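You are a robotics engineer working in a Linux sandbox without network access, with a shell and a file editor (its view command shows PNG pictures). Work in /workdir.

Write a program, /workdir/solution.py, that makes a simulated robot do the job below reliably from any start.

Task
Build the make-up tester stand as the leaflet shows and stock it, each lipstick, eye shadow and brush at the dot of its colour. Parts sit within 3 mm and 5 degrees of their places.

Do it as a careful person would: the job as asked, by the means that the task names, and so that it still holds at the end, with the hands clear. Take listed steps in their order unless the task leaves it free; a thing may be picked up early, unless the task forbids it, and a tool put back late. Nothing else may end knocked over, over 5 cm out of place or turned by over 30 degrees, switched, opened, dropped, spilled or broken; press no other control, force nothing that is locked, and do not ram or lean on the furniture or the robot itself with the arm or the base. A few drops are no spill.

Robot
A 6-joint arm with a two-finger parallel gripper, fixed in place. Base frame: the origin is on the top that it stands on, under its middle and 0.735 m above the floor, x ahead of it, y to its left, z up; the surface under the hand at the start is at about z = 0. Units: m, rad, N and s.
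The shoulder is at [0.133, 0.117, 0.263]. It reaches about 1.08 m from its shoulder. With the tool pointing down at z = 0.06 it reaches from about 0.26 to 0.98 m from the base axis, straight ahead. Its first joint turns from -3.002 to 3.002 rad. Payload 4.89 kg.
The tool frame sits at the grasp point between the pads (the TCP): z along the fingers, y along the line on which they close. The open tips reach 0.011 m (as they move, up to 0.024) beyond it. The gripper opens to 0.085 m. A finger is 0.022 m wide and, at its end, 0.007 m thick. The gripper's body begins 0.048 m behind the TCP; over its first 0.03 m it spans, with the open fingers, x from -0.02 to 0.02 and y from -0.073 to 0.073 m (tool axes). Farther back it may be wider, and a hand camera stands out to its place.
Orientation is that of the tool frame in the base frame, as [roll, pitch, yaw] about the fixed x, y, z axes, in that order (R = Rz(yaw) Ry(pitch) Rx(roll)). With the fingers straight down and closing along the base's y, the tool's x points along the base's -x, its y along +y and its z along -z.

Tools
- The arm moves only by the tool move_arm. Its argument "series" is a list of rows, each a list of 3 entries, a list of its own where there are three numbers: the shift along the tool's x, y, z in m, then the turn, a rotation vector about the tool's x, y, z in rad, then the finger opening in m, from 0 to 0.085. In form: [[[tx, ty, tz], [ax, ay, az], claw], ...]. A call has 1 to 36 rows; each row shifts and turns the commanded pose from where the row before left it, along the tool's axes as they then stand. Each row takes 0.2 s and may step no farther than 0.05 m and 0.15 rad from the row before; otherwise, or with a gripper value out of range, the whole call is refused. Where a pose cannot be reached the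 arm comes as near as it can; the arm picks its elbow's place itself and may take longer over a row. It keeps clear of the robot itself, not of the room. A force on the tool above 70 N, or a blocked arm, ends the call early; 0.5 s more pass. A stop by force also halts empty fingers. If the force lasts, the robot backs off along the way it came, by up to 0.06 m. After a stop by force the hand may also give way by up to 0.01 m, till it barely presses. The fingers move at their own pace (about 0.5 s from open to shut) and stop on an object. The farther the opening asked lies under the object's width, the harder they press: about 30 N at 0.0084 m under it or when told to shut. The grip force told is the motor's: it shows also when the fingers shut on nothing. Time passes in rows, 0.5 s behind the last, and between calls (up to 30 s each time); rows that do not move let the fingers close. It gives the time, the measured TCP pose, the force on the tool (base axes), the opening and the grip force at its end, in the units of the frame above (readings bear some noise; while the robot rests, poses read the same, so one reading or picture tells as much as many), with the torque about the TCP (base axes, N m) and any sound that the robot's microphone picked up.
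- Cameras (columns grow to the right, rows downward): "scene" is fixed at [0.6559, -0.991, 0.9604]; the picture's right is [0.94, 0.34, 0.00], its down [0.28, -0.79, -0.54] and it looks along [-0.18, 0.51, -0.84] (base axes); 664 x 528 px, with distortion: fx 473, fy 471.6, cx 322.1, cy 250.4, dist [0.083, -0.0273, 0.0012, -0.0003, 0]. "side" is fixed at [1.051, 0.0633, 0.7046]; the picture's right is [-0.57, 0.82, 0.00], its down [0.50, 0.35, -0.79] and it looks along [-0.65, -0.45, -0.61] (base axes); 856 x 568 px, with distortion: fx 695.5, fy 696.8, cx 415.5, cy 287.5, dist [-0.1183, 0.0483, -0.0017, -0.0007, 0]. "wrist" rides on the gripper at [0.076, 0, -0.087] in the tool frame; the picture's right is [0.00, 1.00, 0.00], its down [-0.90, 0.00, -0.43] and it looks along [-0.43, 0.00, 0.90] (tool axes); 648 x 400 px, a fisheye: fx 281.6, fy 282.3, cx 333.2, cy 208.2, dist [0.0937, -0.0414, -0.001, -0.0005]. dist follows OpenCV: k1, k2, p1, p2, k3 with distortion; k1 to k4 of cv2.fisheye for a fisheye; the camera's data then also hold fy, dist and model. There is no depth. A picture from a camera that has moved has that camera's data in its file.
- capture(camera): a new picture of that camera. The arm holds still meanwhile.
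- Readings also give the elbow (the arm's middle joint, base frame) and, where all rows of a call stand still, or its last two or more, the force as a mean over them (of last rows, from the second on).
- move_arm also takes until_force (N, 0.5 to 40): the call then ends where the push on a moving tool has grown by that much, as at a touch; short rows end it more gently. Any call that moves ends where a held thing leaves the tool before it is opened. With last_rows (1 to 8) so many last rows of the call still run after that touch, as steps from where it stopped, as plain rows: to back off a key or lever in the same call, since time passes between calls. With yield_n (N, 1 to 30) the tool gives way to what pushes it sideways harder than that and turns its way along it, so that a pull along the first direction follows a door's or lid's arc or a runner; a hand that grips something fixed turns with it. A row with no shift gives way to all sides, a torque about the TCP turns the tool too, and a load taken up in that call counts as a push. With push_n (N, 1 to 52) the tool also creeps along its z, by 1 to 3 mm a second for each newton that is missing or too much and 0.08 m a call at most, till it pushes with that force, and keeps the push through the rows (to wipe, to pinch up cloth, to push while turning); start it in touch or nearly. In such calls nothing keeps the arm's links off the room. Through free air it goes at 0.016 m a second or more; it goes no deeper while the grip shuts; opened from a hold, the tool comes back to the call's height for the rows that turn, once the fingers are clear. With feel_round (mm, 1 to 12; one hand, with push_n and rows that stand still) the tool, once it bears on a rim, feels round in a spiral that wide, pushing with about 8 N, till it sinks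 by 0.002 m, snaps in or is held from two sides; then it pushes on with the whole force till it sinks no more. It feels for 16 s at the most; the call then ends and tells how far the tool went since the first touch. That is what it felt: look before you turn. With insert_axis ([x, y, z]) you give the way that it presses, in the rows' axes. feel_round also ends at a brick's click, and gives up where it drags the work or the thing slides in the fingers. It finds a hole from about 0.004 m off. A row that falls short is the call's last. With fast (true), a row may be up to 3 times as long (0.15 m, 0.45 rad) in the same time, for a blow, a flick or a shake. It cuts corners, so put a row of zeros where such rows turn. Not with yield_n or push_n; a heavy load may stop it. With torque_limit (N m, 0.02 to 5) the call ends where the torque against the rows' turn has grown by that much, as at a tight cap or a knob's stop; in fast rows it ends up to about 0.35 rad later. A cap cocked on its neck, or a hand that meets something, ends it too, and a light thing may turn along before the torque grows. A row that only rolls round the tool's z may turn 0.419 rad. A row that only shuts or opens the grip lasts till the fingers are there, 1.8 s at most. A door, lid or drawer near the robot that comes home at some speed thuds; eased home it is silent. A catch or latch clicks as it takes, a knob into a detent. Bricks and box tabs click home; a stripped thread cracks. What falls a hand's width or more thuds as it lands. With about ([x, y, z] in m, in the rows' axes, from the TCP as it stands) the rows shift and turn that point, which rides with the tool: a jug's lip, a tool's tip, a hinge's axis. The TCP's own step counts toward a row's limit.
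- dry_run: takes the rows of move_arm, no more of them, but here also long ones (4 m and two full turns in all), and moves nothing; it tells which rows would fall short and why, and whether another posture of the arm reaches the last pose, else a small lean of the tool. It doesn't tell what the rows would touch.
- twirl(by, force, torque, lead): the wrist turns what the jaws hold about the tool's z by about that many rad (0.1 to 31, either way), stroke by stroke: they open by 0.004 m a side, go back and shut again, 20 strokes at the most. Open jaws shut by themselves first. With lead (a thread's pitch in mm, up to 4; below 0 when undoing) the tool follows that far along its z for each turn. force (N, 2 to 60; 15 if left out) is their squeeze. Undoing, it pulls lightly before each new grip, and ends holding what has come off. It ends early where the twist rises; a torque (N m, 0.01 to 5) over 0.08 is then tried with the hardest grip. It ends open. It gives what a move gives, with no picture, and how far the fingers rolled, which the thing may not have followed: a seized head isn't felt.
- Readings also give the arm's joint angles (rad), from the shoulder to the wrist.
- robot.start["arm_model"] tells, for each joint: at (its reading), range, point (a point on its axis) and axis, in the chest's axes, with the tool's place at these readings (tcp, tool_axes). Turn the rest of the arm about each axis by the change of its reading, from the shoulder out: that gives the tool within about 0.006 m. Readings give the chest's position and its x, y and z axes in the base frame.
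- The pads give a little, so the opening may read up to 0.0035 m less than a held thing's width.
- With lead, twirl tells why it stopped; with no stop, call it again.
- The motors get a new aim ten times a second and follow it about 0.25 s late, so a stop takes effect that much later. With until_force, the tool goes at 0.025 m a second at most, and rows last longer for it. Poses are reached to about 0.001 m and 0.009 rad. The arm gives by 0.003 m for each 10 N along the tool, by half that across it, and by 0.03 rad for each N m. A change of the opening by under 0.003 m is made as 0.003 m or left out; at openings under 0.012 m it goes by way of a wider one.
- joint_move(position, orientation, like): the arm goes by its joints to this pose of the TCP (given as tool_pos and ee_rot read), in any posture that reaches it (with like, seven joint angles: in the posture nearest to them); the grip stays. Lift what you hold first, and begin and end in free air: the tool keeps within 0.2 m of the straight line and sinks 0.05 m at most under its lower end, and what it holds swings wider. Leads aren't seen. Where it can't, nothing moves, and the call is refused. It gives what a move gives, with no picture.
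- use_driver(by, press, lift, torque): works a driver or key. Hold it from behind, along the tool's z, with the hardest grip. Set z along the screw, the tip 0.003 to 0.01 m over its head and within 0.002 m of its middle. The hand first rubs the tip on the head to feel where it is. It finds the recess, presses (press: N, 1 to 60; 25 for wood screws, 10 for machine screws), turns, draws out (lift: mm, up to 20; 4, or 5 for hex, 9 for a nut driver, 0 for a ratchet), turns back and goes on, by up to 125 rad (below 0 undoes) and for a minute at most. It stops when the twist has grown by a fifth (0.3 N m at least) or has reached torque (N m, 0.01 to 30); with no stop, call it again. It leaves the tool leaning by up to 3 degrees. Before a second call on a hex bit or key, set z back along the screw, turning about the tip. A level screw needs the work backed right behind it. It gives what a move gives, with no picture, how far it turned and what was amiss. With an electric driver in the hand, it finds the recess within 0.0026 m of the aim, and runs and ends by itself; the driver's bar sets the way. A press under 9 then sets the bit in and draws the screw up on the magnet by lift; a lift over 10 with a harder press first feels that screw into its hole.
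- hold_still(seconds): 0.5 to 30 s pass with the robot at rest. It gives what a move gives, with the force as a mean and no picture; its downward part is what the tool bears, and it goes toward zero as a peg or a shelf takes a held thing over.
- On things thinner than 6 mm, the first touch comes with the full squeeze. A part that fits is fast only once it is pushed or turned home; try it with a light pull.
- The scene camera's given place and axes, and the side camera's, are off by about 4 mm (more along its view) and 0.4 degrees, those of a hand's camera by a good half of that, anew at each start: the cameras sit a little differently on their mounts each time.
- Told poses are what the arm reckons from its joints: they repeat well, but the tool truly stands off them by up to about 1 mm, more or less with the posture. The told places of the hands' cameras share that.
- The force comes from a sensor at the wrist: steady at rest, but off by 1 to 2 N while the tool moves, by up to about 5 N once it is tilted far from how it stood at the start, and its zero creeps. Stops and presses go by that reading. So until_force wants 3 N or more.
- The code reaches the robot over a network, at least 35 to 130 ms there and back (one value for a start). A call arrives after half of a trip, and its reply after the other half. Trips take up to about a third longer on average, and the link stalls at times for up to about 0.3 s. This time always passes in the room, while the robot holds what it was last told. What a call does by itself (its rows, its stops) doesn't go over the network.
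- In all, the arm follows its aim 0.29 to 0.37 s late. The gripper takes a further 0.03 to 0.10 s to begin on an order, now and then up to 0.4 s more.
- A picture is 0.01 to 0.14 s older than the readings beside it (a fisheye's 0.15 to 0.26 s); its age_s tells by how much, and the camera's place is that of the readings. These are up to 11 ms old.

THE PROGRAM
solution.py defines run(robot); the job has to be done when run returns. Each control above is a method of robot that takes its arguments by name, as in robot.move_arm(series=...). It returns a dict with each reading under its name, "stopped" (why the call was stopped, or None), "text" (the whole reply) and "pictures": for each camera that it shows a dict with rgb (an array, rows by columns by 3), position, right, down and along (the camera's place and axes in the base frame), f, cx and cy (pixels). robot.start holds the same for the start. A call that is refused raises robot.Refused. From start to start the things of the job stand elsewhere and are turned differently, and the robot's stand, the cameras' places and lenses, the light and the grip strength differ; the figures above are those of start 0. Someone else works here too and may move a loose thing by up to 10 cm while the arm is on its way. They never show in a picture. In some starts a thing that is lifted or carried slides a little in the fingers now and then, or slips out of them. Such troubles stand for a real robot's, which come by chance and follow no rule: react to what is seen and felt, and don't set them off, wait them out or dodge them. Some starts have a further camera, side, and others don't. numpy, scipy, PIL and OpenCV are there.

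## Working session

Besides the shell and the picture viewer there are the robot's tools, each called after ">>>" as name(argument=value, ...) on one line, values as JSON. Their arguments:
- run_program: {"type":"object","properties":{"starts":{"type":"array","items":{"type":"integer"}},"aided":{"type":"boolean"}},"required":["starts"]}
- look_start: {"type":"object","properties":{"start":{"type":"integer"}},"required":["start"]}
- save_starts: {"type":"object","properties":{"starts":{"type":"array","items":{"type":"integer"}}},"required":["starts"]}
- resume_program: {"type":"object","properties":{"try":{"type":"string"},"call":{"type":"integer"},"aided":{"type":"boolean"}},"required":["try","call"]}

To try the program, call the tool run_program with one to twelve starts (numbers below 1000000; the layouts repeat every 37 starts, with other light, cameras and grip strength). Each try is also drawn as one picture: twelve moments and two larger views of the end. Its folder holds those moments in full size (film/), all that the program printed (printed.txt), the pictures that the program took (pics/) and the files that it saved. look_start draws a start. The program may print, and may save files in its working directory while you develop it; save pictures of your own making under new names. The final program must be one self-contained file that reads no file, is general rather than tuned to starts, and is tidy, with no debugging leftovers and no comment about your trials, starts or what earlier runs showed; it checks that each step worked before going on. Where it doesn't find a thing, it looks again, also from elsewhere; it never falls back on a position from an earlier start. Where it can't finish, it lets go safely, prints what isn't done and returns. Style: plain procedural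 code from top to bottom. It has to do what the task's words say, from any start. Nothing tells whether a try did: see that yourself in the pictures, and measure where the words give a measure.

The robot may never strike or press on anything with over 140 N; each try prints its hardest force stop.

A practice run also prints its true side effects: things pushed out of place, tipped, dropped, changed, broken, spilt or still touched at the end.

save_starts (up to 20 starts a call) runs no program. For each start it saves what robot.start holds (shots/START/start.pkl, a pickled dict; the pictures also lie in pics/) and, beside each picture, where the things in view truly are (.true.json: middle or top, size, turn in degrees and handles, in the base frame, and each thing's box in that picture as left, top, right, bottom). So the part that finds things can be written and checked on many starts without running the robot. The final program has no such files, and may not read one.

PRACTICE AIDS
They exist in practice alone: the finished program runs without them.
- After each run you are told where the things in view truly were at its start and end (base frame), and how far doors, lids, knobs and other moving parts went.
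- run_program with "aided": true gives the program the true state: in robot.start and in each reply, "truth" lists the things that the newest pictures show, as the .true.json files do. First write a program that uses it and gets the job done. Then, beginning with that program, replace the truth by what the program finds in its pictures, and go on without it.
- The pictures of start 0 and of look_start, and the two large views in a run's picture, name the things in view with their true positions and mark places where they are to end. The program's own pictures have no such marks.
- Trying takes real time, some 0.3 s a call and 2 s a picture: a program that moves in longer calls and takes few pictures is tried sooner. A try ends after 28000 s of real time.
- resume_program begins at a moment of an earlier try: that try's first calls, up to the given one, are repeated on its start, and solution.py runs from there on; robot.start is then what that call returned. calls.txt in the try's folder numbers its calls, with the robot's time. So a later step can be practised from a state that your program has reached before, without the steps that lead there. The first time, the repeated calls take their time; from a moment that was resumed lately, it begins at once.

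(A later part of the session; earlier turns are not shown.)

```bash
cd /workdir; cat src/c_things.py src/d_camera.py src/e_arm.py
```

```text
# ------------------------------------------------------------------ the things of the job

LIPSTICK_COLOURS = {"beige": [(222, 178, 128), (242, 196, 168)], "pink": [(234, 144, 148), (244, 168, 180)],
                    "orange": [(236, 136, 88), (250, 162, 140)], "red": [(202, 62, 45), (238, 80, 78)],
                    "purple": [(140, 84, 112), (195, 90, 164)], "brown": [(122, 90, 60), (172, 108, 80)]}
SHADOW_COLOURS = {"blue": (150, 186, 246), "teal": (125, 243, 238), "green": (190, 243, 140),
                  "yellow": (248, 228, 178), "grey": (243, 236, 232)}
BRUSH_COLOURS = {"eye": (64, 106, 160), "blush": (214, 134, 150), "bronzer": (40, 33, 29)}
BRUSH_SIZES = {"eye": (9.5, 11, 115), "blush": (11.5, 18, 125), "bronzer": (13, 25, 134)}
HOLE, GOLD, HAIR = (11, 5, 4), (140, 98, 43), (148, 110, 85)
SALMON, PAPER = (240, 182, 168), (240, 234, 218)
DARK_LINE = None


def spots(colour, width, points):
    """Points of a thing that show a colour, in patches of about this width."""
    return SimpleNamespace(colour=colour, width=width * MM, points=np.array(points, float).reshape(-1, 3) * MM)


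def on_axis(*heights):
    return [(0, 0, z) for z in heights]


def resting(shape, axes):
    """The pose in which a shape lies on the ground at the origin when it is turned like this."""
    return pose_of(-Z * bottom_of(placed(pose_of(axes=axes), shape.blocks)), axes)


def make_thing(name, kind, shape, looks, period, falls=(), seat=None):
    """The period is the turn about its z axis that leaves the thing the same; 0 for a round thing."""
    return SimpleNamespace(name=name, kind=kind, shape=shape, looks=looks, period=period, seat=seat,
                           rests=[np.eye(4)] + [resting(shape, axes) for axes in falls],
                           points=block_points(shape.blocks, 0.007), pose=None, last=None, holder=NOTHING, done=False)


def make_leaflet():
    discs = [(80, 115, 175), (60, 155, 140), (110, 155, 60), (222, 182, 62)]
    looks = [spots(c, 15, (59 + 21.5 * i, 0, 24)) for i, c in enumerate(discs)]
    looks += [spots((218, 145, 112), 12, [(x, 0, 72) for x in (58, 80, 105, 128)]),
              spots((85, 70, 55), 14, [(-70, 0, 237), (-40, 0, 231), (55, 0, 51), (130, 0, 51)]),
              spots((125, 122, 112), 25, [(x, 0, 286) for x in range(-185, 135, 40)]),
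              spots(PAPER, 200, [(x, 0, z) for x in (-180, -20, 20, 185) for z in (25, 70)]
                    + [(x, 0, 300) for x in (-190, -100, 0, 100, 190)])]
    leaflet = make_thing("leaflet", "leaflet", leaflet_shape(), looks, 2 * np.pi)
    leaflet.rests = [LEAFLET_LEAN]
    return leaflet


def make_base():
    wells = [(135, 175, 235), (110, 228, 222), (178, 225, 125), (244, 215, 150)]
    dots = [(240, 205, 175), (246, 175, 185), (248, 165, 120), (240, 115, 110), (180, 115, 175), (175, 130, 105)]
    looks = [spots(c, 15, (*at, WELL_FLOOR)) for c, at in zip(wells, WELLS)]
    looks += [spots(c, 12, (*at, BASE_TOP)) for c, at in zip(dots, LIPSTICK_DOTS)]
    looks += [spots((125, 118, 105), 14, [(*at, BASE_TOP) for at in POST_HOLES + BRUSH_HOLES]),
              spots(PAPER, 200, [(x, y, BASE_TOP) for x in (-128, 90) for y in (-30, 40, 74)])]
    return make_thing("base", "base", base_shape(), looks, 2 * np.pi)


def make_parts():
    """The parts in the leaflet's order, each with its seat in the base's frame."""
    def seat(at, height):
        return upright(at[0] * MM, at[1] * MM, height * MM)

    side, face = turn(Y * np.pi / 2), turn(X * np.pi / 2)
    looks = [spots(HOLE, 19, [(x + dx, 0, 26) for x in np.roll(RISER_HOLES, 3) for dx in (0, -3, 3)])]
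    parts = [make_thing("riser", "riser", riser_shape(), looks, np.pi, [face], seat((ROW_X, 8), 16.5))]
    for (name, (case, stick)), x in zip(LIPSTICK_COLOURS.items(), RISER_HOLES):
        looks = [spots(case, 17, on_axis(20, 5, 12, 28, 35)), spots(stick, 12, on_axis(56, 60, 64, 69))]
        parts.append(make_thing(name + " lipstick", "lipstick", lipstick_shape(), looks, 0, [side],
                                seat((ROW_X + x, 8), 30.3)))
    for (name, colour), at in zip(SHADOW_COLOURS.items(), WELLS):
        looks = [spots(colour, 30, np.vstack([np.zeros(3), circle(6) * 11]) + Z * 18),
                 spots(DARK_LINE, 4, circle(12) * 16.7 + Z * 16)]
        parts.append(make_thing(name + " eye shadow", "shadow", shadow_shape(), looks, 0, seat=seat(at, WELL_FLOOR)))
    for name, at in zip(("left post", "right post"), POST_HOLES):
        looks = [spots(GOLD, 18, on_axis(80, 32, 45, 60, 95, 110, 122, 130))]
        parts.append(make_thing(name, "post", post_shape(), looks, np.pi, [side, face], seat(at, 2.5)))
    parts.append(make_thing("mirror", "mirror", mirror_shape(), [], np.pi, seat=seat((ROW_X, 63), BASE_TOP)))
    looks = [spots(SALMON, 22, [(0, 0, 17)] + [(x, y, z) for x in (-93, -60, -25, 25, 60, 93)
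                                               for y, z in ((-7, 10), (7, 10), (0, 27))])]
    parts.append(make_thing("header", "header", header_shape(), looks, np.pi, [face], seat((ROW_X, 63), 124)))
    for (name, colour), at in zip(BRUSH_COLOURS.items(), BRUSH_HOLES):
        ferrule, head, tall = BRUSH_SIZES[name]
        looks = [spots(colour, 11, on_axis(55, 30, 42, 66, 76)), spots(HAIR, head, on_axis(106, tall - 7))]
        parts.append(make_thing(name + " brush", "brush", brush_shape(ferrule, head, tall), looks, 0, [side],
                                seat(at, 2.5)))
    return parts

# ------------------------------------------------------------------ pictures

def make_view(picture, mount=np.eye(4), hand=None, gap=0.085):
    """A picture with its camera. The mount is the hand camera's measured offset from its told place."""
    told = pose_of(picture["position"], np.array([picture["right"], picture["down"], picture["along"]]).T)
    image = cv2.GaussianBlur(np.asarray(picture["rgb"], np.float32), (0, 0), 0.6)
    view = SimpleNamespace(image=image, tones=tones(image), maps={}, told=told, pose=told @ mount, hand=hand, gap=gap,
                           focal=np.array([picture["f"], picture.get("fy", picture["f"])]),
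                           middle=np.array([picture["cx"], picture["cy"]]),
                           dist=np.array(picture.get("dist", np.zeros(5)), float),
                           fisheye=picture.get("model") == "fisheye", clear=np.zeros(image.shape[:2], np.float32))
    view.clear[2:-2, 2:-2] = 1
    if hand is not None:
        cover(view, placed(hand, hand_blocks(gap)[:-3]))
    return view


def cover(view, blocks):
    """Mark the pixels in which these blocks hide the table."""
    for b in blocks:
        pixels = project(view, block_points([b], 0.01))
        pixels = pixels[pixels[:, 0] > -999]
        if len(pixels) > 2:
            cv2.fillConvexPoly(view.clear, cv2.convexHull(np.int32(pixels)), 0)


def project(view, points):
    """Pixels of points; those outside the lens's field come out far off the picture."""
    x, y, z = np.moveaxis((points - view.pose[:3, 3]) @ view.pose[:3, :3], -1, 0)
    k, radius = view.dist, np.maximum(np.hypot(x, y), 1e-12)
    angle = np.arctan2(radius, z)
    if view.fisheye:
        a = angle ** 2
        scale = angle * (1 + a * (k[0] + a * (k[1] + a * (k[2] + a * k[3])))) / radius
        flat = np.stack([x * scale, y * scale], -1)
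    else:
        x, y = x / np.maximum(z, 1e-6), y / np.maximum(z, 1e-6)
        a = np.minimum(x * x + y * y, 4)
        scale = 1 + a * (k[0] + a * (k[1] + a * k[4]))
        flat = np.stack([x * scale + 2 * k[2] * x * y + k[3] * (a + 2 * x * x),
                         y * scale + 2 * k[3] * x * y + k[2] * (a + 2 * y * y)], -1)
    return np.where(angle[..., None] < (1.04 if view.fisheye else 0.8), flat * view.focal + view.middle, -1000.0)


def rays(view, pixels):
    lens = np.array([[view.focal[0], 0, view.middle[0]], [0, view.focal[1], view.middle[1]], [0, 0, 1]])
    undo = cv2.fisheye.undistortPoints if view.fisheye else cv2.undistortPoints
    flat = undo(np.array(pixels, float).reshape(-1, 1, 2), lens, view.dist).reshape(-1, 2)
    return unit(np.c_[flat, np.ones(len(flat))] @ view.pose[:3, :3].T)


def sample(image, pixels):
    flat = pixels.reshape(-1, 2).astype(np.float32)
    padded = np.vstack([flat, np.zeros((1024 - len(flat) % 1024, 2), np.float32)]).reshape(-1, 1024, 2)
    values = cv2.remap(image, padded, None, cv2.INTER_LINEAR, borderMode=cv2.BORDER_REPLICATE)
    return values.reshape((-1,) + image.shape[2:])[:len(flat)].reshape(pixels.shape[:-1] + image.shape[2:])


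def in_picture(view, pixels, border=3):
    high, wide = view.image.shape[:2]
    return ((pixels > border) & (pixels < (wide - 1 - border, high - 1 - border))).all(-1)


def in_sight(view, points, screens):
    """Which points the view shows, with the hand and some blocks in the way."""
    if view.hand is not None:
        screens = np.vstack([screens, placed(view.hand, hand_blocks(view.gap)[:-3])])
    return in_picture(view, project(view, points)) & ~hidden_by(screens, points, view.pose[:3, 3], 0.0008)


# ------------------------------------------------------------------ fitting a shape to the edges in pictures

def outline(shape, eye):
    """The shape's edge points and their directions that face an eye given in its own frame."""
    places, ways = shape.edges[:, :3], shape.edges[:, 3:6]
    sight = unit(eye - places)
    facing = np.maximum((sight * shape.edges[:, 6:9]).sum(1), (sight * shape.edges[:, 9:]).sum(1)) > 0.06
    places, ways = [places[facing]], [ways[facing]]
    distance, bearing = np.hypot(eye[0], eye[1]), np.arctan2(eye[1], eye[0])
    for stretch in shape.profile:
        for (z0, r0), (z1, r1) in zip(stretch, stretch[1:]):
            count = max(1, int(np.hypot(z1 - z0, r1 - r0) / 1.5))
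            share = (np.arange(count) + 0.5) / count
            z, r = (z0 + share * (z1 - z0)) * MM, (r0 + share * (r1 - r0)) * MM
            graze = (r + (r1 - r0) / (z1 - z0) * (eye[2] - z)) / max(distance, 1e-6)
            z, r, graze = (v[np.abs(graze) < 0.98] for v in (z, r, graze))
            for side in (-1, 1):
                a = bearing + side * np.arccos(graze)
                places.append(np.stack([r * np.cos(a), r * np.sin(a), z], 1))
                normal = np.stack([np.cos(a), np.sin(a), 0 * a - (r1 - r0) / (z1 - z0)], 1)
                ways.append(unit(np.cross(normal, eye - places[-1])))
    for height, radius, half in shape.balls:
        stretch = np.array([radius, radius, half])
        towards = (eye - Z * height) / stretch
        first = unit(np.cross(towards, (0.01, 0.001, 1)))
        axes, near = np.array([first, np.cross(unit(towards), first), Z]), 1 / (towards @ towards)
        ring = circle(28) @ axes * np.sqrt(max(0, 1 - near)) + towards * near
        places.append(ring[ring[:, 2] > -0.3] * stretch + Z * height)
        ways.append(unit(np.cross(towards, ring[ring[:, 2] > -0.3]) * stretch))
    places, ways = np.vstack(places), np.vstack(ways)
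    free = ~hidden_by(shape.opaque, places + unit(eye - places) * 0.002, eye, -0.0012)
    return places[free], ways[free]


def edge_strength(view, shape, pose, screens, reach, most=10 ** 4):
    """For each edge point in sight: its place, its pixel, its normal, and the contrast along that normal."""
    places, ways = outline(shape, carried(inverse(pose), view.pose[:3, 3]))
    places, ways = (values[::len(places) // most + 1] for values in (places, ways))
    seen = in_sight(view, carried(pose, places), screens)
    places, ways = places[seen], ways[seen]
    pixels = project(view, carried(pose, places))
    along = unit(project(view, carried(pose, places + ways * 1e-4)) - pixels)
    normals = along[:, ::-1] * (1, -1)
    steps = np.arange(-2 * reach - 3, 2 * reach + 4) / 2
    across = pixels[:, None] + steps[:, None] * normals[:, None]
    colours = sum(sample(view.image, across + s * along[:, None]) for s in (-0.8, 0, 0.8)) / 3
    colours = 16 * np.sqrt(colours + 8)
    contrast = length(colours[:, 3:] - colours[:, :-3])
    contrast = (contrast[:, 1:] + contrast[:, :-1]) / 2
    return places, pixels, normals, contrast, steps[2:-2]


def match_edges(view, shape, pose, screens, reach):
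    """The picture's edge that lies next to each edge point of the shape, with a weight."""
    places, pixels, normals, contrast, steps = edge_strength(view, shape, pose, screens, reach)
    left, middle, right = contrast[:, :-2], contrast[:, 1:-1], contrast[:, 2:]
    merit = np.minimum(middle, 40 + 0.2 * middle) * np.exp(-0.5 * (steps[1:-1] / (0.7 * reach)) ** 2)
    best = (merit * (middle >= left) * (middle > right)).argmax(1)[:, None]
    left, middle, right = (np.take_along_axis(v, best, 1)[:, 0] for v in (left, middle, right))
    offset = steps[1:-1][best[:, 0]] + 0.25 * (right - left) / np.maximum(2 * middle - left - right, 1e-6)
    weights = np.clip((middle - 4) / 16, 0, 1) * (middle >= left) * (middle > right)
    return SimpleNamespace(view=view, places=places, normals=normals, weights=weights,
                           pixels=pixels + normals * np.clip(offset, -reach, reach)[:, None])


def edge_errors(match, pose):
    return ((project(match.view, carried(pose, match.places)) - match.pixels) * match.normals).sum(1)


def nudged(pose, change, axes, pivot):
    """A pose after a shift and a turn, both in the given axes, the turn about a point of the part."""
    spin, centre = turn(axes @ change[3:]), carried(pose, pivot)
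    return pose_of(centre + spin @ (pose[:3, 3] - centre) + axes @ change[:3], spin @ pose[:3, :3])


def best_nearby(views, shape, guess, screens, pivot, lever, span=0.008):
    """Among the poses near a guess, shifted over the table and turned on it, the one whose edges show best."""
    ticks = np.linspace(-span, span, 15)
    changes = np.stack(np.meshgrid(ticks, ticks, np.clip(ticks[::2], -0.15 * lever, 0.15 * lever)), -1).reshape(-1, 3)
    votes, count = np.zeros(len(changes)), 20
    for view in views:
        reach = int(1.5 * span * view.focal[0] / length(view.pose[:3, 3] - carried(guess, pivot))) + 2
        places, pixels, normals, contrast, steps = edge_strength(view, shape, guess, screens, reach, 120)
        points = carried(guess, places)
        ways = X, Y, np.cross(Z, points - carried(guess, pivot)) / max(lever, 1e-6)
        slopes = np.array([((project(view, points + way * 1e-4) - pixels) * normals).sum(1) / 1e-4 for way in ways])
        merit = np.minimum(contrast, 25 + 0.15 * contrast)
        index = np.clip(np.int32(2 * (changes @ slopes - steps[0]) + 0.5), 0, len(steps) - 1)
        votes, count = votes + merit[np.arange(len(merit)), index].sum(1), count + len(merit)
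    dx, dy, turned = changes[votes.argmax()]
    return votes.max() / count, nudged(guess, np.array([dx, dy, 0, 0, 0, turned / max(lever, 1e-6)]), np.eye(3), pivot)


def fit_shape(views, shape, guess, freedom, screens=NOTHING, axes=np.eye(3), pivot=np.zeros(3), reaches=(6, 4, 3, 2, 2)):
    """The pose near a guess at which a shape's edges lie on those of the pictures.

    The freedom says how far the pose may be off in each of its six ways. The result holds the pose,
    the share of the edge points in sight that found their edge, their share of all (the support),
    and the doubt left in each way.
    """
    freedom, change = np.array(freedom, float), np.zeros(6)
    for reach in reaches:
        matches = [match_edges(v, shape, nudged(guess, change * freedom, axes, pivot), screens, reach) for v in views]
        weights = np.concatenate([m.weights for m in matches])
        if len(weights) < 8:
            return SimpleNamespace(pose=guess, share=0.0, support=0.0, doubt=freedom)

        def errors(c):
            pose = nudged(guess, c * freedom, axes, pivot)
            return np.concatenate([edge_errors(m, pose) for m in matches])

        slopes = np.stack([(errors(change + 1e-3 * e) - errors(change)) / 1e-3 for e in np.eye(6)], 1)
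        for _ in range(4):
            error = errors(change)
            trust = weights / (1 + (error / (0.22 * reach)) ** 2) ** 2
            stiffness = slopes.T @ (slopes * trust[:, None]) + np.eye(6)
            change = change - np.linalg.solve(stiffness, slopes.T @ (trust * error) + change)
    found = (np.abs(errors(change)) < 0.8) * np.minimum(1, 2 * weights)
    pose = nudged(guess, change * freedom, axes, pivot)
    whole = sum(len(outline(shape, carried(inverse(pose), view.pose[:3, 3]))[0]) for view in views)
    return SimpleNamespace(pose=pose, share=found.mean(), support=found.sum() / whole,
                           doubt=np.sqrt(np.diag(np.linalg.inv(stiffness))) * freedom)


# ------------------------------------------------------------------ the arm

SHOULDER = np.array([0.06, 0.0, 0.263])
UPPER_ARM, FOREARM, SIDE_STEP, WRIST_STEP, HAND_LENGTH = 0.425, 0.392, 0.134, 0.1, 0.242
JOINT_LOW = np.array([-2.85, -1.5, 0.3, -1.0, 0.35, -2.9])
JOINT_HIGH = np.array([2.85, 1.8, 2.78, 4.6, 2.8, 2.9])
OPEN = 0.085
DOWN = np.diag([-1.0, 1, -1])


def joints_at(pose):
    """The six joint angles that put the tool at a pose with the elbow up, or None if it is out of reach."""
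    wrist = pose[:3, 3] - HAND_LENGTH * pose[:3, 2] - SHOULDER
    span = np.hypot(wrist[0], wrist[1])
    if span < SIDE_STEP + 0.04:
        return None
    swing = np.arctan2(wrist[1], wrist[0]) - np.arcsin(SIDE_STEP / span)
    local = turn(-Z * swing)
    (ax, _, az), (wx, _, wz), (ahead, _, up) = local @ pose[:3, 0], local @ pose[:3, 2], local @ wrist
    pitch, lean = np.arctan2(-wx, -wz), np.arcsin(np.clip(local[1] @ pose[:3, 2], -1, 1))
    ahead, up = ahead - WRIST_STEP * np.cos(pitch), up + WRIST_STEP * np.sin(pitch)
    bend = (ahead ** 2 + up ** 2 - UPPER_ARM ** 2 - FOREARM ** 2) / (2 * UPPER_ARM * FOREARM)
    if abs(bend) > 1:
        return None
    elbow = np.arccos(bend)
    lift = np.arctan2(ahead, up) - np.arctan2(FOREARM * np.sin(elbow), UPPER_ARM + FOREARM * bend)
    zero = np.array([-np.cos(pitch), 0, np.sin(pitch)])
    roll = np.arctan2(local @ pose[:3, 0] @ np.cross(local @ pose[:3, 2], zero), ax * zero[0] + az * zero[2])
    joints = np.array([swing, lift, elbow, lift + elbow - pitch, np.pi / 2 - lean, roll])
    return joints if (joints > JOINT_LOW).all() and (joints < JOINT_HIGH).all() else None


def arm_at(joints):
    """The poses of upper arm, forearm, wrist and tool at these joint angles."""
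    swing, lift, elbow, flex, lean, roll = joints
    upper = pose_of(SHOULDER, turn(Z * swing) @ turn(Y * lift))
    fore = upper @ pose_of(Z * UPPER_ARM, turn(Y * elbow))
    wrist = fore @ pose_of(Z * FOREARM + Y * SIDE_STEP, turn(-Y * flex))
    axes = turn(X * (np.pi / 2 - lean)) @ DOWN @ turn(Z * roll)
    return upper, fore, wrist, wrist @ pose_of(X * WRIST_STEP + HAND_LENGTH * axes[:, 2], axes)


def hand_pose(reading):
    return pose_of(reading["tool_pos"], Rotation.from_euler("xyz", reading["ee_rot"]).as_matrix())


def between(a, b, share):
    spin = turn(share * turn_of(b[:3, :3] @ a[:3, :3].T))
    return pose_of(a[:3, 3] + share * (b[:3, 3] - a[:3, 3]), spin @ a[:3, :3])


def apart(a, b):
    """Distance and angle between two poses."""
    return length(a[:3, 3] - b[:3, 3]), length(turn_of(a[:3, :3].T @ b[:3, :3]))


def line(a, b, step):
    """The poses after a on the straight way to b."""
    distance, angle = apart(a, b)
    count = max(1, int(np.ceil(distance / step)), int(np.ceil(angle / 0.13)))
    return [between(a, b, (i + 1) / count) for i in range(count)]


def note_reading(job, reading):
    job.reading, job.hand = reading, hand_pose(reading)


def move(job, poses=(), gap=None, step=0.04, rest=2, **options):
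    """Lead the tool from where it is in straight lines through some poses; returns why it stopped early, or None."""
    job.gap = job.gap if gap is None else float(np.clip(gap, 0, OPEN))
    stations = [job.hand]
    for pose in poses:
        stations += line(stations[-1], pose, step)
    stations += stations[-1:] * rest
    steps = [inverse(a) @ b for a, b in zip(stations, stations[1:])]
    rows = [[np.round(s[:3, 3], 7).tolist(), np.round(turn_of(s[:3, :3]), 7).tolist(), job.gap] for s in steps]
    for first in range(0, len(rows), 36):
        note_reading(job, job.robot.move_arm(series=rows[first:first + 36], **options))
        if job.reading["stopped"]:
            break
    return job.reading["stopped"]


def snapshot(job):
    picture = job.robot.capture(camera="wrist")["pictures"]["wrist"]
    view = make_view(picture, job.mount, job.hand, job.reading["finger_gap"])
    if job.load is not None:
        cover(view, placed(job.hand @ job.hold, job.load.shape.blocks))
    return view
```

```bash
cd /workdir; cat src/f_find.py src/g_plan.py src/h_look.py
```

```text
# ------------------------------------------------------------------ finding things by their colours

def tones(colours):
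    """Redness, blueness and brightness on a logarithmic scale."""
    red, green, blue = np.moveaxis(np.log(np.asarray(colours, np.float32) + 25), -1, 0)
    return np.stack([red - green, blue - (red + green) / 2, (red + green + blue) / 3], -1)


def colour_match(seen, colour):
    """How well tones agree with a colour, from 0 to 1. Glare and shade make it paler or darker, seldom another hue."""
    wanted = tones(colour)
    strength = length(wanted[:2])
    way = wanted[:2] / max(strength, 1e-6)
    off = seen - wanted
    paler, other, darker = off[..., :2] @ way, off[..., :2] @ (way[1], -way[0]), off[..., 2]
    grain = 0.05 + 5 / np.exp(wanted[2])
    return np.exp(-0.5 * ((paler / (grain + 0.3 * strength)) ** 2 + (other / (grain + 0.1 * strength)) ** 2
                          + (darker / (0.7 - 0.12 * (wanted[2] - 1.5))) ** 2)).astype(np.float32)


def colour_map(view, look):
    """How well each pixel has a colour, less how well its wide surroundings have it too."""
    key, size = (look.colour, look.width), (int(5 * look.width * view.focal[0] / max(view.pose[2, 3], 0.15)) | 1,) * 2
    if key not in view.maps and look.colour is DARK_LINE:
        light = view.tones[..., 2]
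        view.maps[key] = np.clip((cv2.blur(light, size) - cv2.erode(light, np.ones((3, 3)))) / 0.3, 0, 1)
    elif key not in view.maps:
        match = colour_match(view.tones, look.colour)
        view.maps[key] = match - cv2.blur(match, size) if look.width < 0.1 else 0.5 * match
    return view.maps[key]


def colour_score(views, looks, poses):
    """The mean colour match of a thing's spots at each of many poses."""
    total, count = 0, 0
    for look in looks:
        points = np.einsum("nij,pj->npi", poses[:, :3, :3], look.points) + poses[:, None, :3, 3]
        for view in views:
            pixels = project(view, points)
            seen = sample(view.clear, pixels)
            total, count = total + (sample(colour_map(view, look), pixels) * seen).sum(1), count + seen.sum(1)
    return total / (count + 0.15 * sum(len(look.points) for look in looks))


def laid_out(places, rest, anchor):
    """Poses of a resting thing from rows of x, y, z and yaw; x and y are those of its anchor point."""
    poses = np.tile(np.eye(4), (len(places), 1, 1))
    poses[:, :3, :3] = Rotation.from_rotvec(places[:, 3:] * Z).as_matrix()
    poses[:, :3, 3] = places[:, :3]
    return poses @ shifted(rest, -carried(rest, anchor) * (1, 1, 0))


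def spread_best(scores, places, spacing, count):
    """The indices of the best scores, no two of them at nearly the same place."""
    chosen, scores = [], scores.copy()
    while len(chosen) < count and scores.max() > 0:
        chosen.append(scores.argmax())
        scores[length(places - places[chosen[-1]]) < spacing] = 0
    return np.array(chosen, int)


def candidates(views, thing, rest, middle, radius, screens, count=4):
    """The likeliest poses of a thing at rest near a place, with their colour scores, best first."""
    found, step = [], max(0.003, thing.looks[0].width / (5 if thing.period else 8))
    span = np.arange(-radius, radius, step)
    grid = np.stack(np.meshgrid(span + middle[0], span + middle[1], [0.002], [0.0]), -1).reshape(-1, 4)
    lever = np.ptp(thing.points @ rest[:3, :3].T, axis=0)[:2].max() / 2
    period = thing.period if rest[2, 2] > 0.5 else 2 * np.pi
    yaws = np.arange(0, period, max(0.05, step / lever)) if period else np.zeros(1)
    for look in thing.looks[:4] if thing.seat is None else thing.looks[:1]:
        anchor = look.points[0]
        points = grid[:, :3] + Z * carried(rest, anchor)[2]
        pixels = [project(view, points) for view in views]
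        seen = [sample(view.clear, p) for view, p in zip(views, pixels)]
        shown = [sample(colour_map(view, look), p) if period else colour_match(sample(view.tones, p), look.colour)
                 for view, p in zip(views, pixels)]
        scores = (np.array(shown) * seen).sum(0) / (sum(seen) + 0.3)
        good = np.flatnonzero(scores > 0.08)
        good = good[sum(in_sight(view, points[good], screens) * 1 for view in views) >= len(views) / 2]
        if not len(good):
            continue
        if period:
            good = good[spread_best(scores[good], grid[good], 2 * step, 12 if thing.seat is None else 90)]
        places = (grid[good, None] + yaws[:, None] * (0, 0, 0, 1)).reshape(-1, 4)
        poses = laid_out(places, rest, anchor)
        for place in places[spread_best(colour_score(views, thing.looks, poses), poses[:, :3, 3], 0.015, count)]:
            steps = np.stack(np.meshgrid(*[[0, -1, 1]] * 2, [0], [0, -1, 1] if period else [0]), -1).reshape(-1, 4)
            for size in (2, 2, 1, 1, 1, 0.5, 0.5, 0.25):
                tried = place + steps * size * step / (1, 1, 1, lever)
                scores = colour_score(views, thing.looks, laid_out(tried, rest, anchor))
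                place = tried[scores.argmax()]
            found.append((scores.max(), laid_out(place[None], rest, anchor)[0]))
    if not found:
        return []
    scores, poses = map(np.array, zip(*found))
    return [(scores[i], poses[i]) for i in spread_best(scores, poses[:, :3, 3], 0.012, count)]


def colour_proof(views, thing, pose, screens):
    """How well the worst of a thing's colours shows at a pose, counting only the spots that are in sight."""
    worst = 1.0
    for look in [look for look in thing.looks if look.colour is not DARK_LINE]:
        points, matches = carried(pose, look.points), []
        for view in views:
            seen = in_sight(view, points, screens)
            for own in placed(pose, thing.shape.opaque):
                seen &= (length(nearest_in(own, points) - points) < 1e-4) | ~hidden_by(own, points, view.pose[:3, 3])
            matches += list(colour_match(sample(view.tones, project(view, points[seen])), look.colour))
        worst = min(worst, (sum(matches) + 0.5) / (len(matches) + 0.5))
    return worst


def plate_candidates(views, thing, middle, radius, screens, count=4):
    """The likeliest poses of an upright plate with no colour of its own: where all views agree on its upper edge."""
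    (long, _, high), step = np.ptp(thing.points, axis=0), 0.0012
    span = np.arange(-radius, radius, step)
    grid = np.stack(np.meshgrid(span + middle[0], span + middle[1], [high + 0.003]), -1)[:, :, 0]
    slopes = []
    for view in views:
        pixels = project(view, grid)
        flat = cv2.GaussianBlur(16 * np.sqrt(sample(view.image, pixels) + 8), (0, 0), 0.8)
        across, along = (cv2.Sobel(flat, -1, i, 1 - i, scale=1 / 8) for i in (1, 0))
        slopes.append((np.stack([(across ** 2).sum(2), (across * along).sum(2), (along ** 2).sum(2)], 2),
                       cv2.erode(sample(view.clear, pixels), np.ones((7, 7)))))
    best, yaws, half = np.zeros(grid.shape[:2]), np.zeros(grid.shape[:2]), int(long / step / 2)
    for yaw in np.arange(0, np.pi, 0.025):
        c, s = np.cos(yaw), np.sin(yaw)
        edges = [cv2.dilate(np.clip(np.sqrt(np.maximum(m @ np.float32([s * s - 4 * c * c, -10 * s * c, c * c - 4 * s * s]), 0)) / 4,
                                    0, 1), np.ones((3, 3))) * seen + 0.7 * (1 - seen) for m, seen in slopes]
        agreed = np.prod(edges, 0) * (sum(seen for _, seen in slopes) > 1.5)
        ruler, end = np.zeros((2 * half + 1,) * 2, np.float32), np.int32(np.round([c * half, s * half]))
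        cv2.line(ruler, half - end, half + end, 1)
        score = cv2.filter2D(agreed, -1, ruler / ruler.sum(), borderType=cv2.BORDER_CONSTANT)
        yaws[score > best], best = yaw, np.maximum(best, score)
    best, yaws, grid = best.ravel(), yaws.ravel(), grid.reshape(-1, 3)
    return [(best[i], upright(*grid[i, :2], 0.003, yaws[i])) for i in spread_best(best, grid, 0.008, count)]


# ------------------------------------------------------------------ keeping clear

ACROSS, AHEAD = pose_of(axes=turn(-X * np.pi / 2)), pose_of(axes=turn(Y * np.pi / 2))
TABLE = block(4000, 4000, (-100, 0))
ROBOT_STAND = np.array([block((-125, 155), (-215, 135), (50, 104)), rod(220, (0, 60)),
                        block((-110, -40), (-200, -130), (100, 1200), 35)])
ROBOT_COLUMN = placed(upright(*SHOULDER[:2], 0), [rod(155, (100, 335))])


def arm_blocks(joints):
    """The shoulder's housing, the upper arm, the elbow, the forearm and the wrist's two housings."""
    upper, fore, wrist, _ = arm_at(joints)
    return np.vstack([placed(upper @ ACROSS, [rod(126, (40, 220))]),
                      placed(upper, [block(104, (86, 190), (0, 425), 52)]),
                      placed(fore @ ACROSS, [rod(126, (-60, 205))]), placed(fore, [rod(96, (0, 392))]),
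                      placed(wrist @ ACROSS, [rod(92, (-190, 0))]), placed(wrist @ AHEAD, [rod(92, (-60, 100))])])


def standing(job, but=()):
    """The things whose places are known, without the one in the hand."""
    return [t for t in job.things if t.pose is not None and t is not job.load and not any(t is b for b in but)]


def blocks_of(things):
    return np.vstack([NOTHING] + [placed(thing.pose, thing.shape.blocks) for thing in things])


def obstacles(job, but=()):
    return np.vstack([TABLE, ROBOT_STAND, blocks_of(standing(job, but))] + [part.holder for part in job.parts])


def room(poses, gap, world, load=NOTHING):
    """The clearance of arm, hand and load (blocks in the tool's frame) at each pose; -1 where it is out of reach."""
    joints = [joints_at(pose) for pose in poses]
    reached = [i for i, angles in enumerate(joints) if angles is not None]
    result = np.full(len(poses), -1.0)
    if reached:
        hands = placed([poses[i] for i in reached], np.vstack([hand_blocks(gap), load]))
        arms = np.array([arm_blocks(joints[i]) for i in reached])
        ends = np.concatenate([hands, arms[:, 5:]], 1)
        result[reached] = np.min([clearance(hands, world), clearance(arms, world, 0.04) - 0.01,
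                                  clearance(ends, arms[:, :2], 0.04) - 0.01, clearance(ends, ROBOT_COLUMN)], 0)
    return result


# ------------------------------------------------------------------ ways through the room

def load_blocks(job):
    return NOTHING if job.load is None else placed(job.hold, job.load.shape.blocks)


def raised(pose, rise):
    """A pose this much higher, moved towards or away from the robot as far as the arm needs."""
    out = unit((pose[:3, 3] - SHOULDER) * (1, 1, 0))
    choices = (shifted(pose, Z * rise + out * d) for d in (0, -0.015, 0.015, -0.03, 0.03, -0.06, 0.06, -0.1))
    return next((choice for choice in choices if joints_at(choice) is not None), None)


def lowest(job, pose):
    """The height of the lowest point of the fingers and their load."""
    return bottom_of(placed(pose, np.vstack([hand_blocks(job.gap)[:2], load_blocks(job)])))


def swept(a, b):
    """The poses from a to b with all joints turning evenly."""
    first, last = joints_at(a), joints_at(b)
    count = int(max(np.abs((last - first) * (1, 1, 1, 0.5, 0.5, 0.5)).max() / 0.06, apart(a, b)[0] / 0.035)) + 1
    return [arm_at(first + (last - first) * i / count)[3] for i in range(count + 1)]


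def route(job, start, goal):
    """The lowest clear way from one pose to another: up, across and down. None if there is none."""
    world, load = obstacles(job), load_blocks(job)
    ends = room([start, goal], job.gap, world, load)
    near = length(start[:2, 3] - goal[:2, 3]) < 0.09 and apart(start, goal)[1] < 0.6
    for margin in (0.015, 0.006, min(0.002, max(ends[0] - 0.001, -0.012))):
        for height in np.r_[[0.0] * int(near), job.cruise + np.arange(0, 0.26, 0.025)]:
            a, b = (raised(pose, max(0, height - lowest(job, pose))) for pose in (start, goal))
            if a is None or b is None:
                continue
            across = swept(a, b)
            free = room(across, job.gap, world, load)
            if free.min() < (margin if height else min(margin, max(0.7 * ends.min(), 0.002))) or free[-1] < 0:
                continue
            if all(room(line(end, top, 0.012), job.gap, world, load).min() > min(0.002, free - 0.001)
                   for end, top, free in zip((start, goal), (a, b), ends) if joints_at(end) is not None):
                return [a] + across + [b, goal]
    return None


def travel(job, goal):
    """Take the hand to a pose by a clear way; says whether it got there."""
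    for _ in range(2):
        way = route(job, job.hand, goal)
        if way is None or move(job, way):
            return False
        distance, angle = apart(job.hand, goal)
        if distance < 0.004 and angle < 0.03:
            return True
    return False


def effort(a, b):
    """A measure of the joints' work between two poses."""
    first, last = joints_at(a), joints_at(b)
    return 0 if first is None else np.abs((last - first) * (1, 1, 1, 0.5, 0.5, 0.5)).max()


def view_from_above(job, point, distance, others=(), heading=None):
    """A new picture of a point from about this distance, from elsewhere than the other views; or None."""
    sight, poses, costs = turn(-Y * 0.2)[:, 2], [], []
    for lean in [0 * Z] + list(circle(6) * 0.3) + list(circle(6) * 0.6):
        for yaw in np.arange(12) * np.pi / 6:
            axes = turn(lean) @ turn(Z * yaw) @ DOWN
            eye = point - distance * axes @ sight
            pose = pose_of(eye - axes @ job.camera[:3, 3], axes)
            spread = min([angle_between(eye - point, view.pose[:3, 3] - point) for view in others], default=1)
            if spread > 0.33 and lowest(job, pose) > min(job.cruise, 0.3 * distance) and joints_at(pose) is not None:
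                poses.append(pose)
                costs.append(effort(job.hand, pose) + 3 * angle_between(eye - point, Z) + length(lean)
                             + (0 if heading is None else 2 * abs(wrapped(yaw_of(pose) - heading))))
    free = room(poses, job.gap, obstacles(job), load_blocks(job))
    for i in [i for i in np.argsort(costs) if free[i] > 0.016][:5]:
        if travel(job, poses[i]):
            return snapshot(job)
    return None


def views_of(job, point, distance, count=2):
    views = []
    for _ in range(count):
        view = view_from_above(job, np.asarray(point, float), distance, views)
        views += [view] * (view is not None)
    return views


# ------------------------------------------------------------------ knowing where things are

def middle_of(thing, pose=None):
    return carried(thing.pose if pose is None else pose, thing.points.mean(0))


def is_upright(pose):
    return pose[2, 2] > 0.95


def screens_for(job, thing, views=()):
    """What may hide a thing's edges."""
    loads = [placed(view.hand @ job.hold, job.load.shape.blocks) for view in views
             if job.load is not None and job.load is not thing and view.hand is not None]
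    return np.vstack([obstacles(job, [thing])[1:]] + loads[-1:])


def measure(job, views, thing, guess, rough=False):
    """Fit a thing at rest to the pictures, near a guess."""
    screens, pivot = screens_for(job, thing, views), thing.points.mean(0)
    lever = 0 if thing.period == 0 and is_upright(guess) else np.ptp(carried(guess, thing.points), axis=0)[:2].max() / 2
    if rough:
        yaws = np.arange(0, np.pi, np.pi / 10) if 0 < lever < 0.02 else [0]
        starts = [nudged(guess, np.r_[np.zeros(5), yaw], np.eye(3), pivot) for yaw in yaws]
        guess = max((best_nearby(views, thing.shape, start, screens, pivot, lever) for start in starts),
                    key=lambda option: option[0])[1]
    lean = 0.015 if thing.kind in ("post", "mirror", "brush", "leaflet") or not is_upright(guess) else 0.003
    freedom = [0.008, 0.008, 0.003, lean, lean, 0.08 if lever else 1e-4]
    return fit_shape(views, thing.shape, guess, freedom, screens, pivot=pivot, reaches=(4, 3, 2, 2))


def overlaps(job, thing, pose):
    others = [other for other in standing(job, [thing]) if not (thing is job.base and other.done)]
    return clearance(placed([pose], thing.shape.blocks), blocks_of(others))[0] < -0.005


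def settle(job, thing, pose):
    """Note where a thing is. The base takes along what is built on it; a tall part off the base has a holder."""
    if thing is job.base and thing.last is not None:
        for part in [part for part in job.parts if part.done]:
            part.pose = pose @ inverse(thing.last) @ part.pose
    if thing.kind in HOLDERS and is_upright(pose) and not thing.done:
        thing.holder = placed(pose, HOLDERS[thing.kind])
    thing.pose = thing.last = pose


def guesses(job, views, thing, middle, radius, fallen):
    """The poses near a place at which the pictures may show a thing, with their scores."""
    screens = screens_for(job, thing, views)
    if not thing.looks:
        return plate_candidates(views, thing, middle, radius, screens) if len(views) > 1 and not fallen else []
    return [guess for rest in (thing.rests[1:] if fallen else thing.rests[:1])
            for guess in candidates(views, thing, rest, middle, radius, screens)]


def find_things(job, views, things, middle, radius):
    """Look for some things near a place, first upright and then fallen; those that are found get their poses."""
    for fallen in (False, True) if views else ():
        sightings = []
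        for thing in [thing for thing in things if thing.pose is None]:
            for score, guess in guesses(job, views, thing, middle, radius, fallen):
                if score > 0.12 and not overlaps(job, thing, guess):
                    fit = measure(job, views, thing, guess, rough=True)
                    proof = colour_proof(views, thing, fit.pose, screens_for(job, thing, views))
                    note("sight", thing.name, middle_of(thing, fit.pose), fit.pose[2, 2], score, proof, fit.share, fit.support)
                    if fit.share > 0.4 and fit.support > 0.25 and proof > 0.25:
                        sightings.append((fit.support * fit.share * proof, thing, fit.pose))
        for _, thing, pose in sorted(sightings, key=lambda sighting: -sighting[0]):
            if thing.pose is None and not overlaps(job, thing, pose):
                settle(job, thing, pose)


def find_again(job, views, thing, radius):
    """Look for a thing near where it was; says whether it was found. If not, it keeps its former pose."""
    former, thing.pose = thing.pose, None
    find_things(job, views, [thing], middle_of(thing, former), radius)
    found = thing.pose is not None
    thing.pose = thing.pose if found else former
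    return found


def confirm(job, views, thing):
    """Measure a thing where it should be; says whether the pictures show it there."""
    fit = measure(job, views, thing, thing.pose, rough=True)
    proof = colour_proof(views, thing, fit.pose, screens_for(job, thing, views))
    note("confirm", thing.name, (fit.pose - thing.pose)[:3, 3] * 1000, proof, fit.share, fit.support)
    if fit.share < 0.35 or fit.support < 0.08 or proof < 0.2:
        return False
    settle(job, thing, fit.pose)
    return True


def check_neighbours(job, views, place):
    """Look for those loose parts near a place whose colours no longer show where they were."""
    for part in standing(job, [job.base, job.leaflet]):
        if not part.done and length(middle_of(part) - place) < 0.2:
            if colour_proof(views, part, part.pose, screens_for(job, part, views)) < 0.2:
                note("neighbour", part.name, find_again(job, views, part, 0.13))


def fixed_views(job):
    """A picture from each fixed camera that this start has."""
    names = [name for name in job.robot.start["pictures"] if name != "wrist"]
    return [make_view(job.robot.capture(camera=name)["pictures"][name]) for name in names]


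def hints(job, parts):
    """Where the fixed cameras may show some parts: rows of a part, a place and a weight."""
    arm = np.vstack([arm_blocks(joints_at(job.hand)), placed(job.hand, hand_blocks(job.gap))])
    rows = []
    for view, part in product(fixed_views(job), [part for part in parts if part.looks]):
        screens = np.vstack([arm, screens_for(job, part)])
        for rest in part.rests[:2]:
            for score, pose in candidates([view], part, rest, (0.4, 0), 0.95, screens, 2):
                place = middle_of(part, pose)
                weight = score * np.exp(-(length(place - job.base.pose[:3, 3]) / 0.7) ** 4)
                rows += [(part, place * (1, 1, 0), weight)] * bool(weight > 0.15 and not overlaps(job, part, pose))
    return rows


def find_from_afar(job, thing):
    """Find a large thing with the fixed cameras; failing that, again with the hand elsewhere and with its camera."""
    for attempt in range(5):
        if attempt:
            goal = raised(job.hand, max(0, 0.4 - job.hand[2, 3]))
            if goal is not None and not move(job, [goal]) and attempt > 1:
                travel(job, upright(*SHOULDER[:2], 0, (0.5, -0.9, -0.5)[attempt - 2]) @ inverse(upright(*SHOULDER[:2], 0)) @ goal)
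        for view in fixed_views(job) + [snapshot(job)] * (attempt > 0):
            find_things(job, [view], [thing], (0.4, 0), 0.95)
            if thing.pose is not None:
                return
    raise RuntimeError(f"the {thing.name} was not found")


def calibrate(job):
    """Measure how the hand camera sits on its mount, from views of the base with the hand turned both ways."""
    base, matches, heading = job.base, [], None
    stations = [(0, -0.05, 0.30), (0, 0.05, 0.21), (np.pi, 0.05, 0.21), (np.pi, -0.05, 0.30)]
    for _ in range(12):
        spin, along, distance = stations[len(matches)]
        if not matches:
            swing = np.arctan2(base.pose[1, 3], base.pose[0, 3])
            heading = swing + np.pi / 2
        view = view_from_above(job, carried(base.pose, X * along), distance, heading=heading + spin)
        last, base.pose = base.pose, None
        find_things(job, [view] * (view is not None), [base], last[:3, 3], 0.2)
        if base.pose is None:
            find_from_afar(job, base)
            matches = []
        elif matches and apart(last, base.pose)[0] > 0.015:
            matches = []
        else:
            matches.append(match_edges(view, base.shape, base.pose, NOTHING, 2))
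        if len(matches) == len(stations):
            break
    else:
        raise RuntimeError("the hand camera could not be measured")

    def errors(x):
        for match in matches:
            match.view.pose = match.view.told @ pose_of(x[:3], turn(x[3:6]))
        pose = upright(x[6], x[7], 0, x[8])
        return np.concatenate([edge_errors(m, pose) * np.sqrt(m.weights) for m in matches] + [x[:3] / 0.006, x[3:6] / 0.012])

    first = np.r_[np.zeros(6), base.pose[:2, 3], yaw_of(base.pose)]
    x = least_squares(errors, least_squares(errors, first, x_scale=0.001).x, loss="cauchy", f_scale=0.4, x_scale=0.001).x
    job.mount = pose_of(x[:3], turn(x[3:6]))
    settle(job, base, upright(x[6], x[7], 0, x[8]))
    note("mount", x[:3] * 1000, np.degrees(x[3:6]), np.median(np.abs(errors(x))), np.percentile(np.abs(errors(x)), 90))


def likeliest_place(rows, visited):
    """The middle of the weightiest cluster of hints that have not been visited, or None."""
    rows = [row for row in rows if row[0].pose is None and all(length(row[1] - place) > 0.13 for place in visited)]
    if not rows:
        return None
    places, weights = np.array([row[1] for row in rows]), np.array([row[2] for row in rows]) ** 3
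    near = length(places[:, None] - places) < 0.2
    cluster = near[(near @ weights).argmax()]
    return weights[cluster] @ places[cluster] / weights[cluster].sum()


def survey(job, parts):
    """Find some parts with the hand camera: where the fixed cameras hint at them, and then all round the base."""
    rows, visited = hints(job, parts) + [(part, middle_of(part, part.last) * (1, 1, 0), 2) for part in parts
                                         if part.last is not None], []
    around = [place + job.base.pose[:3, 3] for place in np.vstack([circle(6) * 0.25, circle(10) * 0.48])]
    while any(part.pose is None for part in parts) and len(visited) < 14:
        place = likeliest_place(rows, visited)
        if place is None:
            rows = [(part, place, 1 / length(place - job.base.pose[:3, 3])) for part in parts for place in around]
            place = likeliest_place(rows, visited)
            if place is None:
                return
        visited.append(place)
        note("visit", place)
        find_things(job, views_of(job, place, 0.34, 3), parts, place, 0.24)
```

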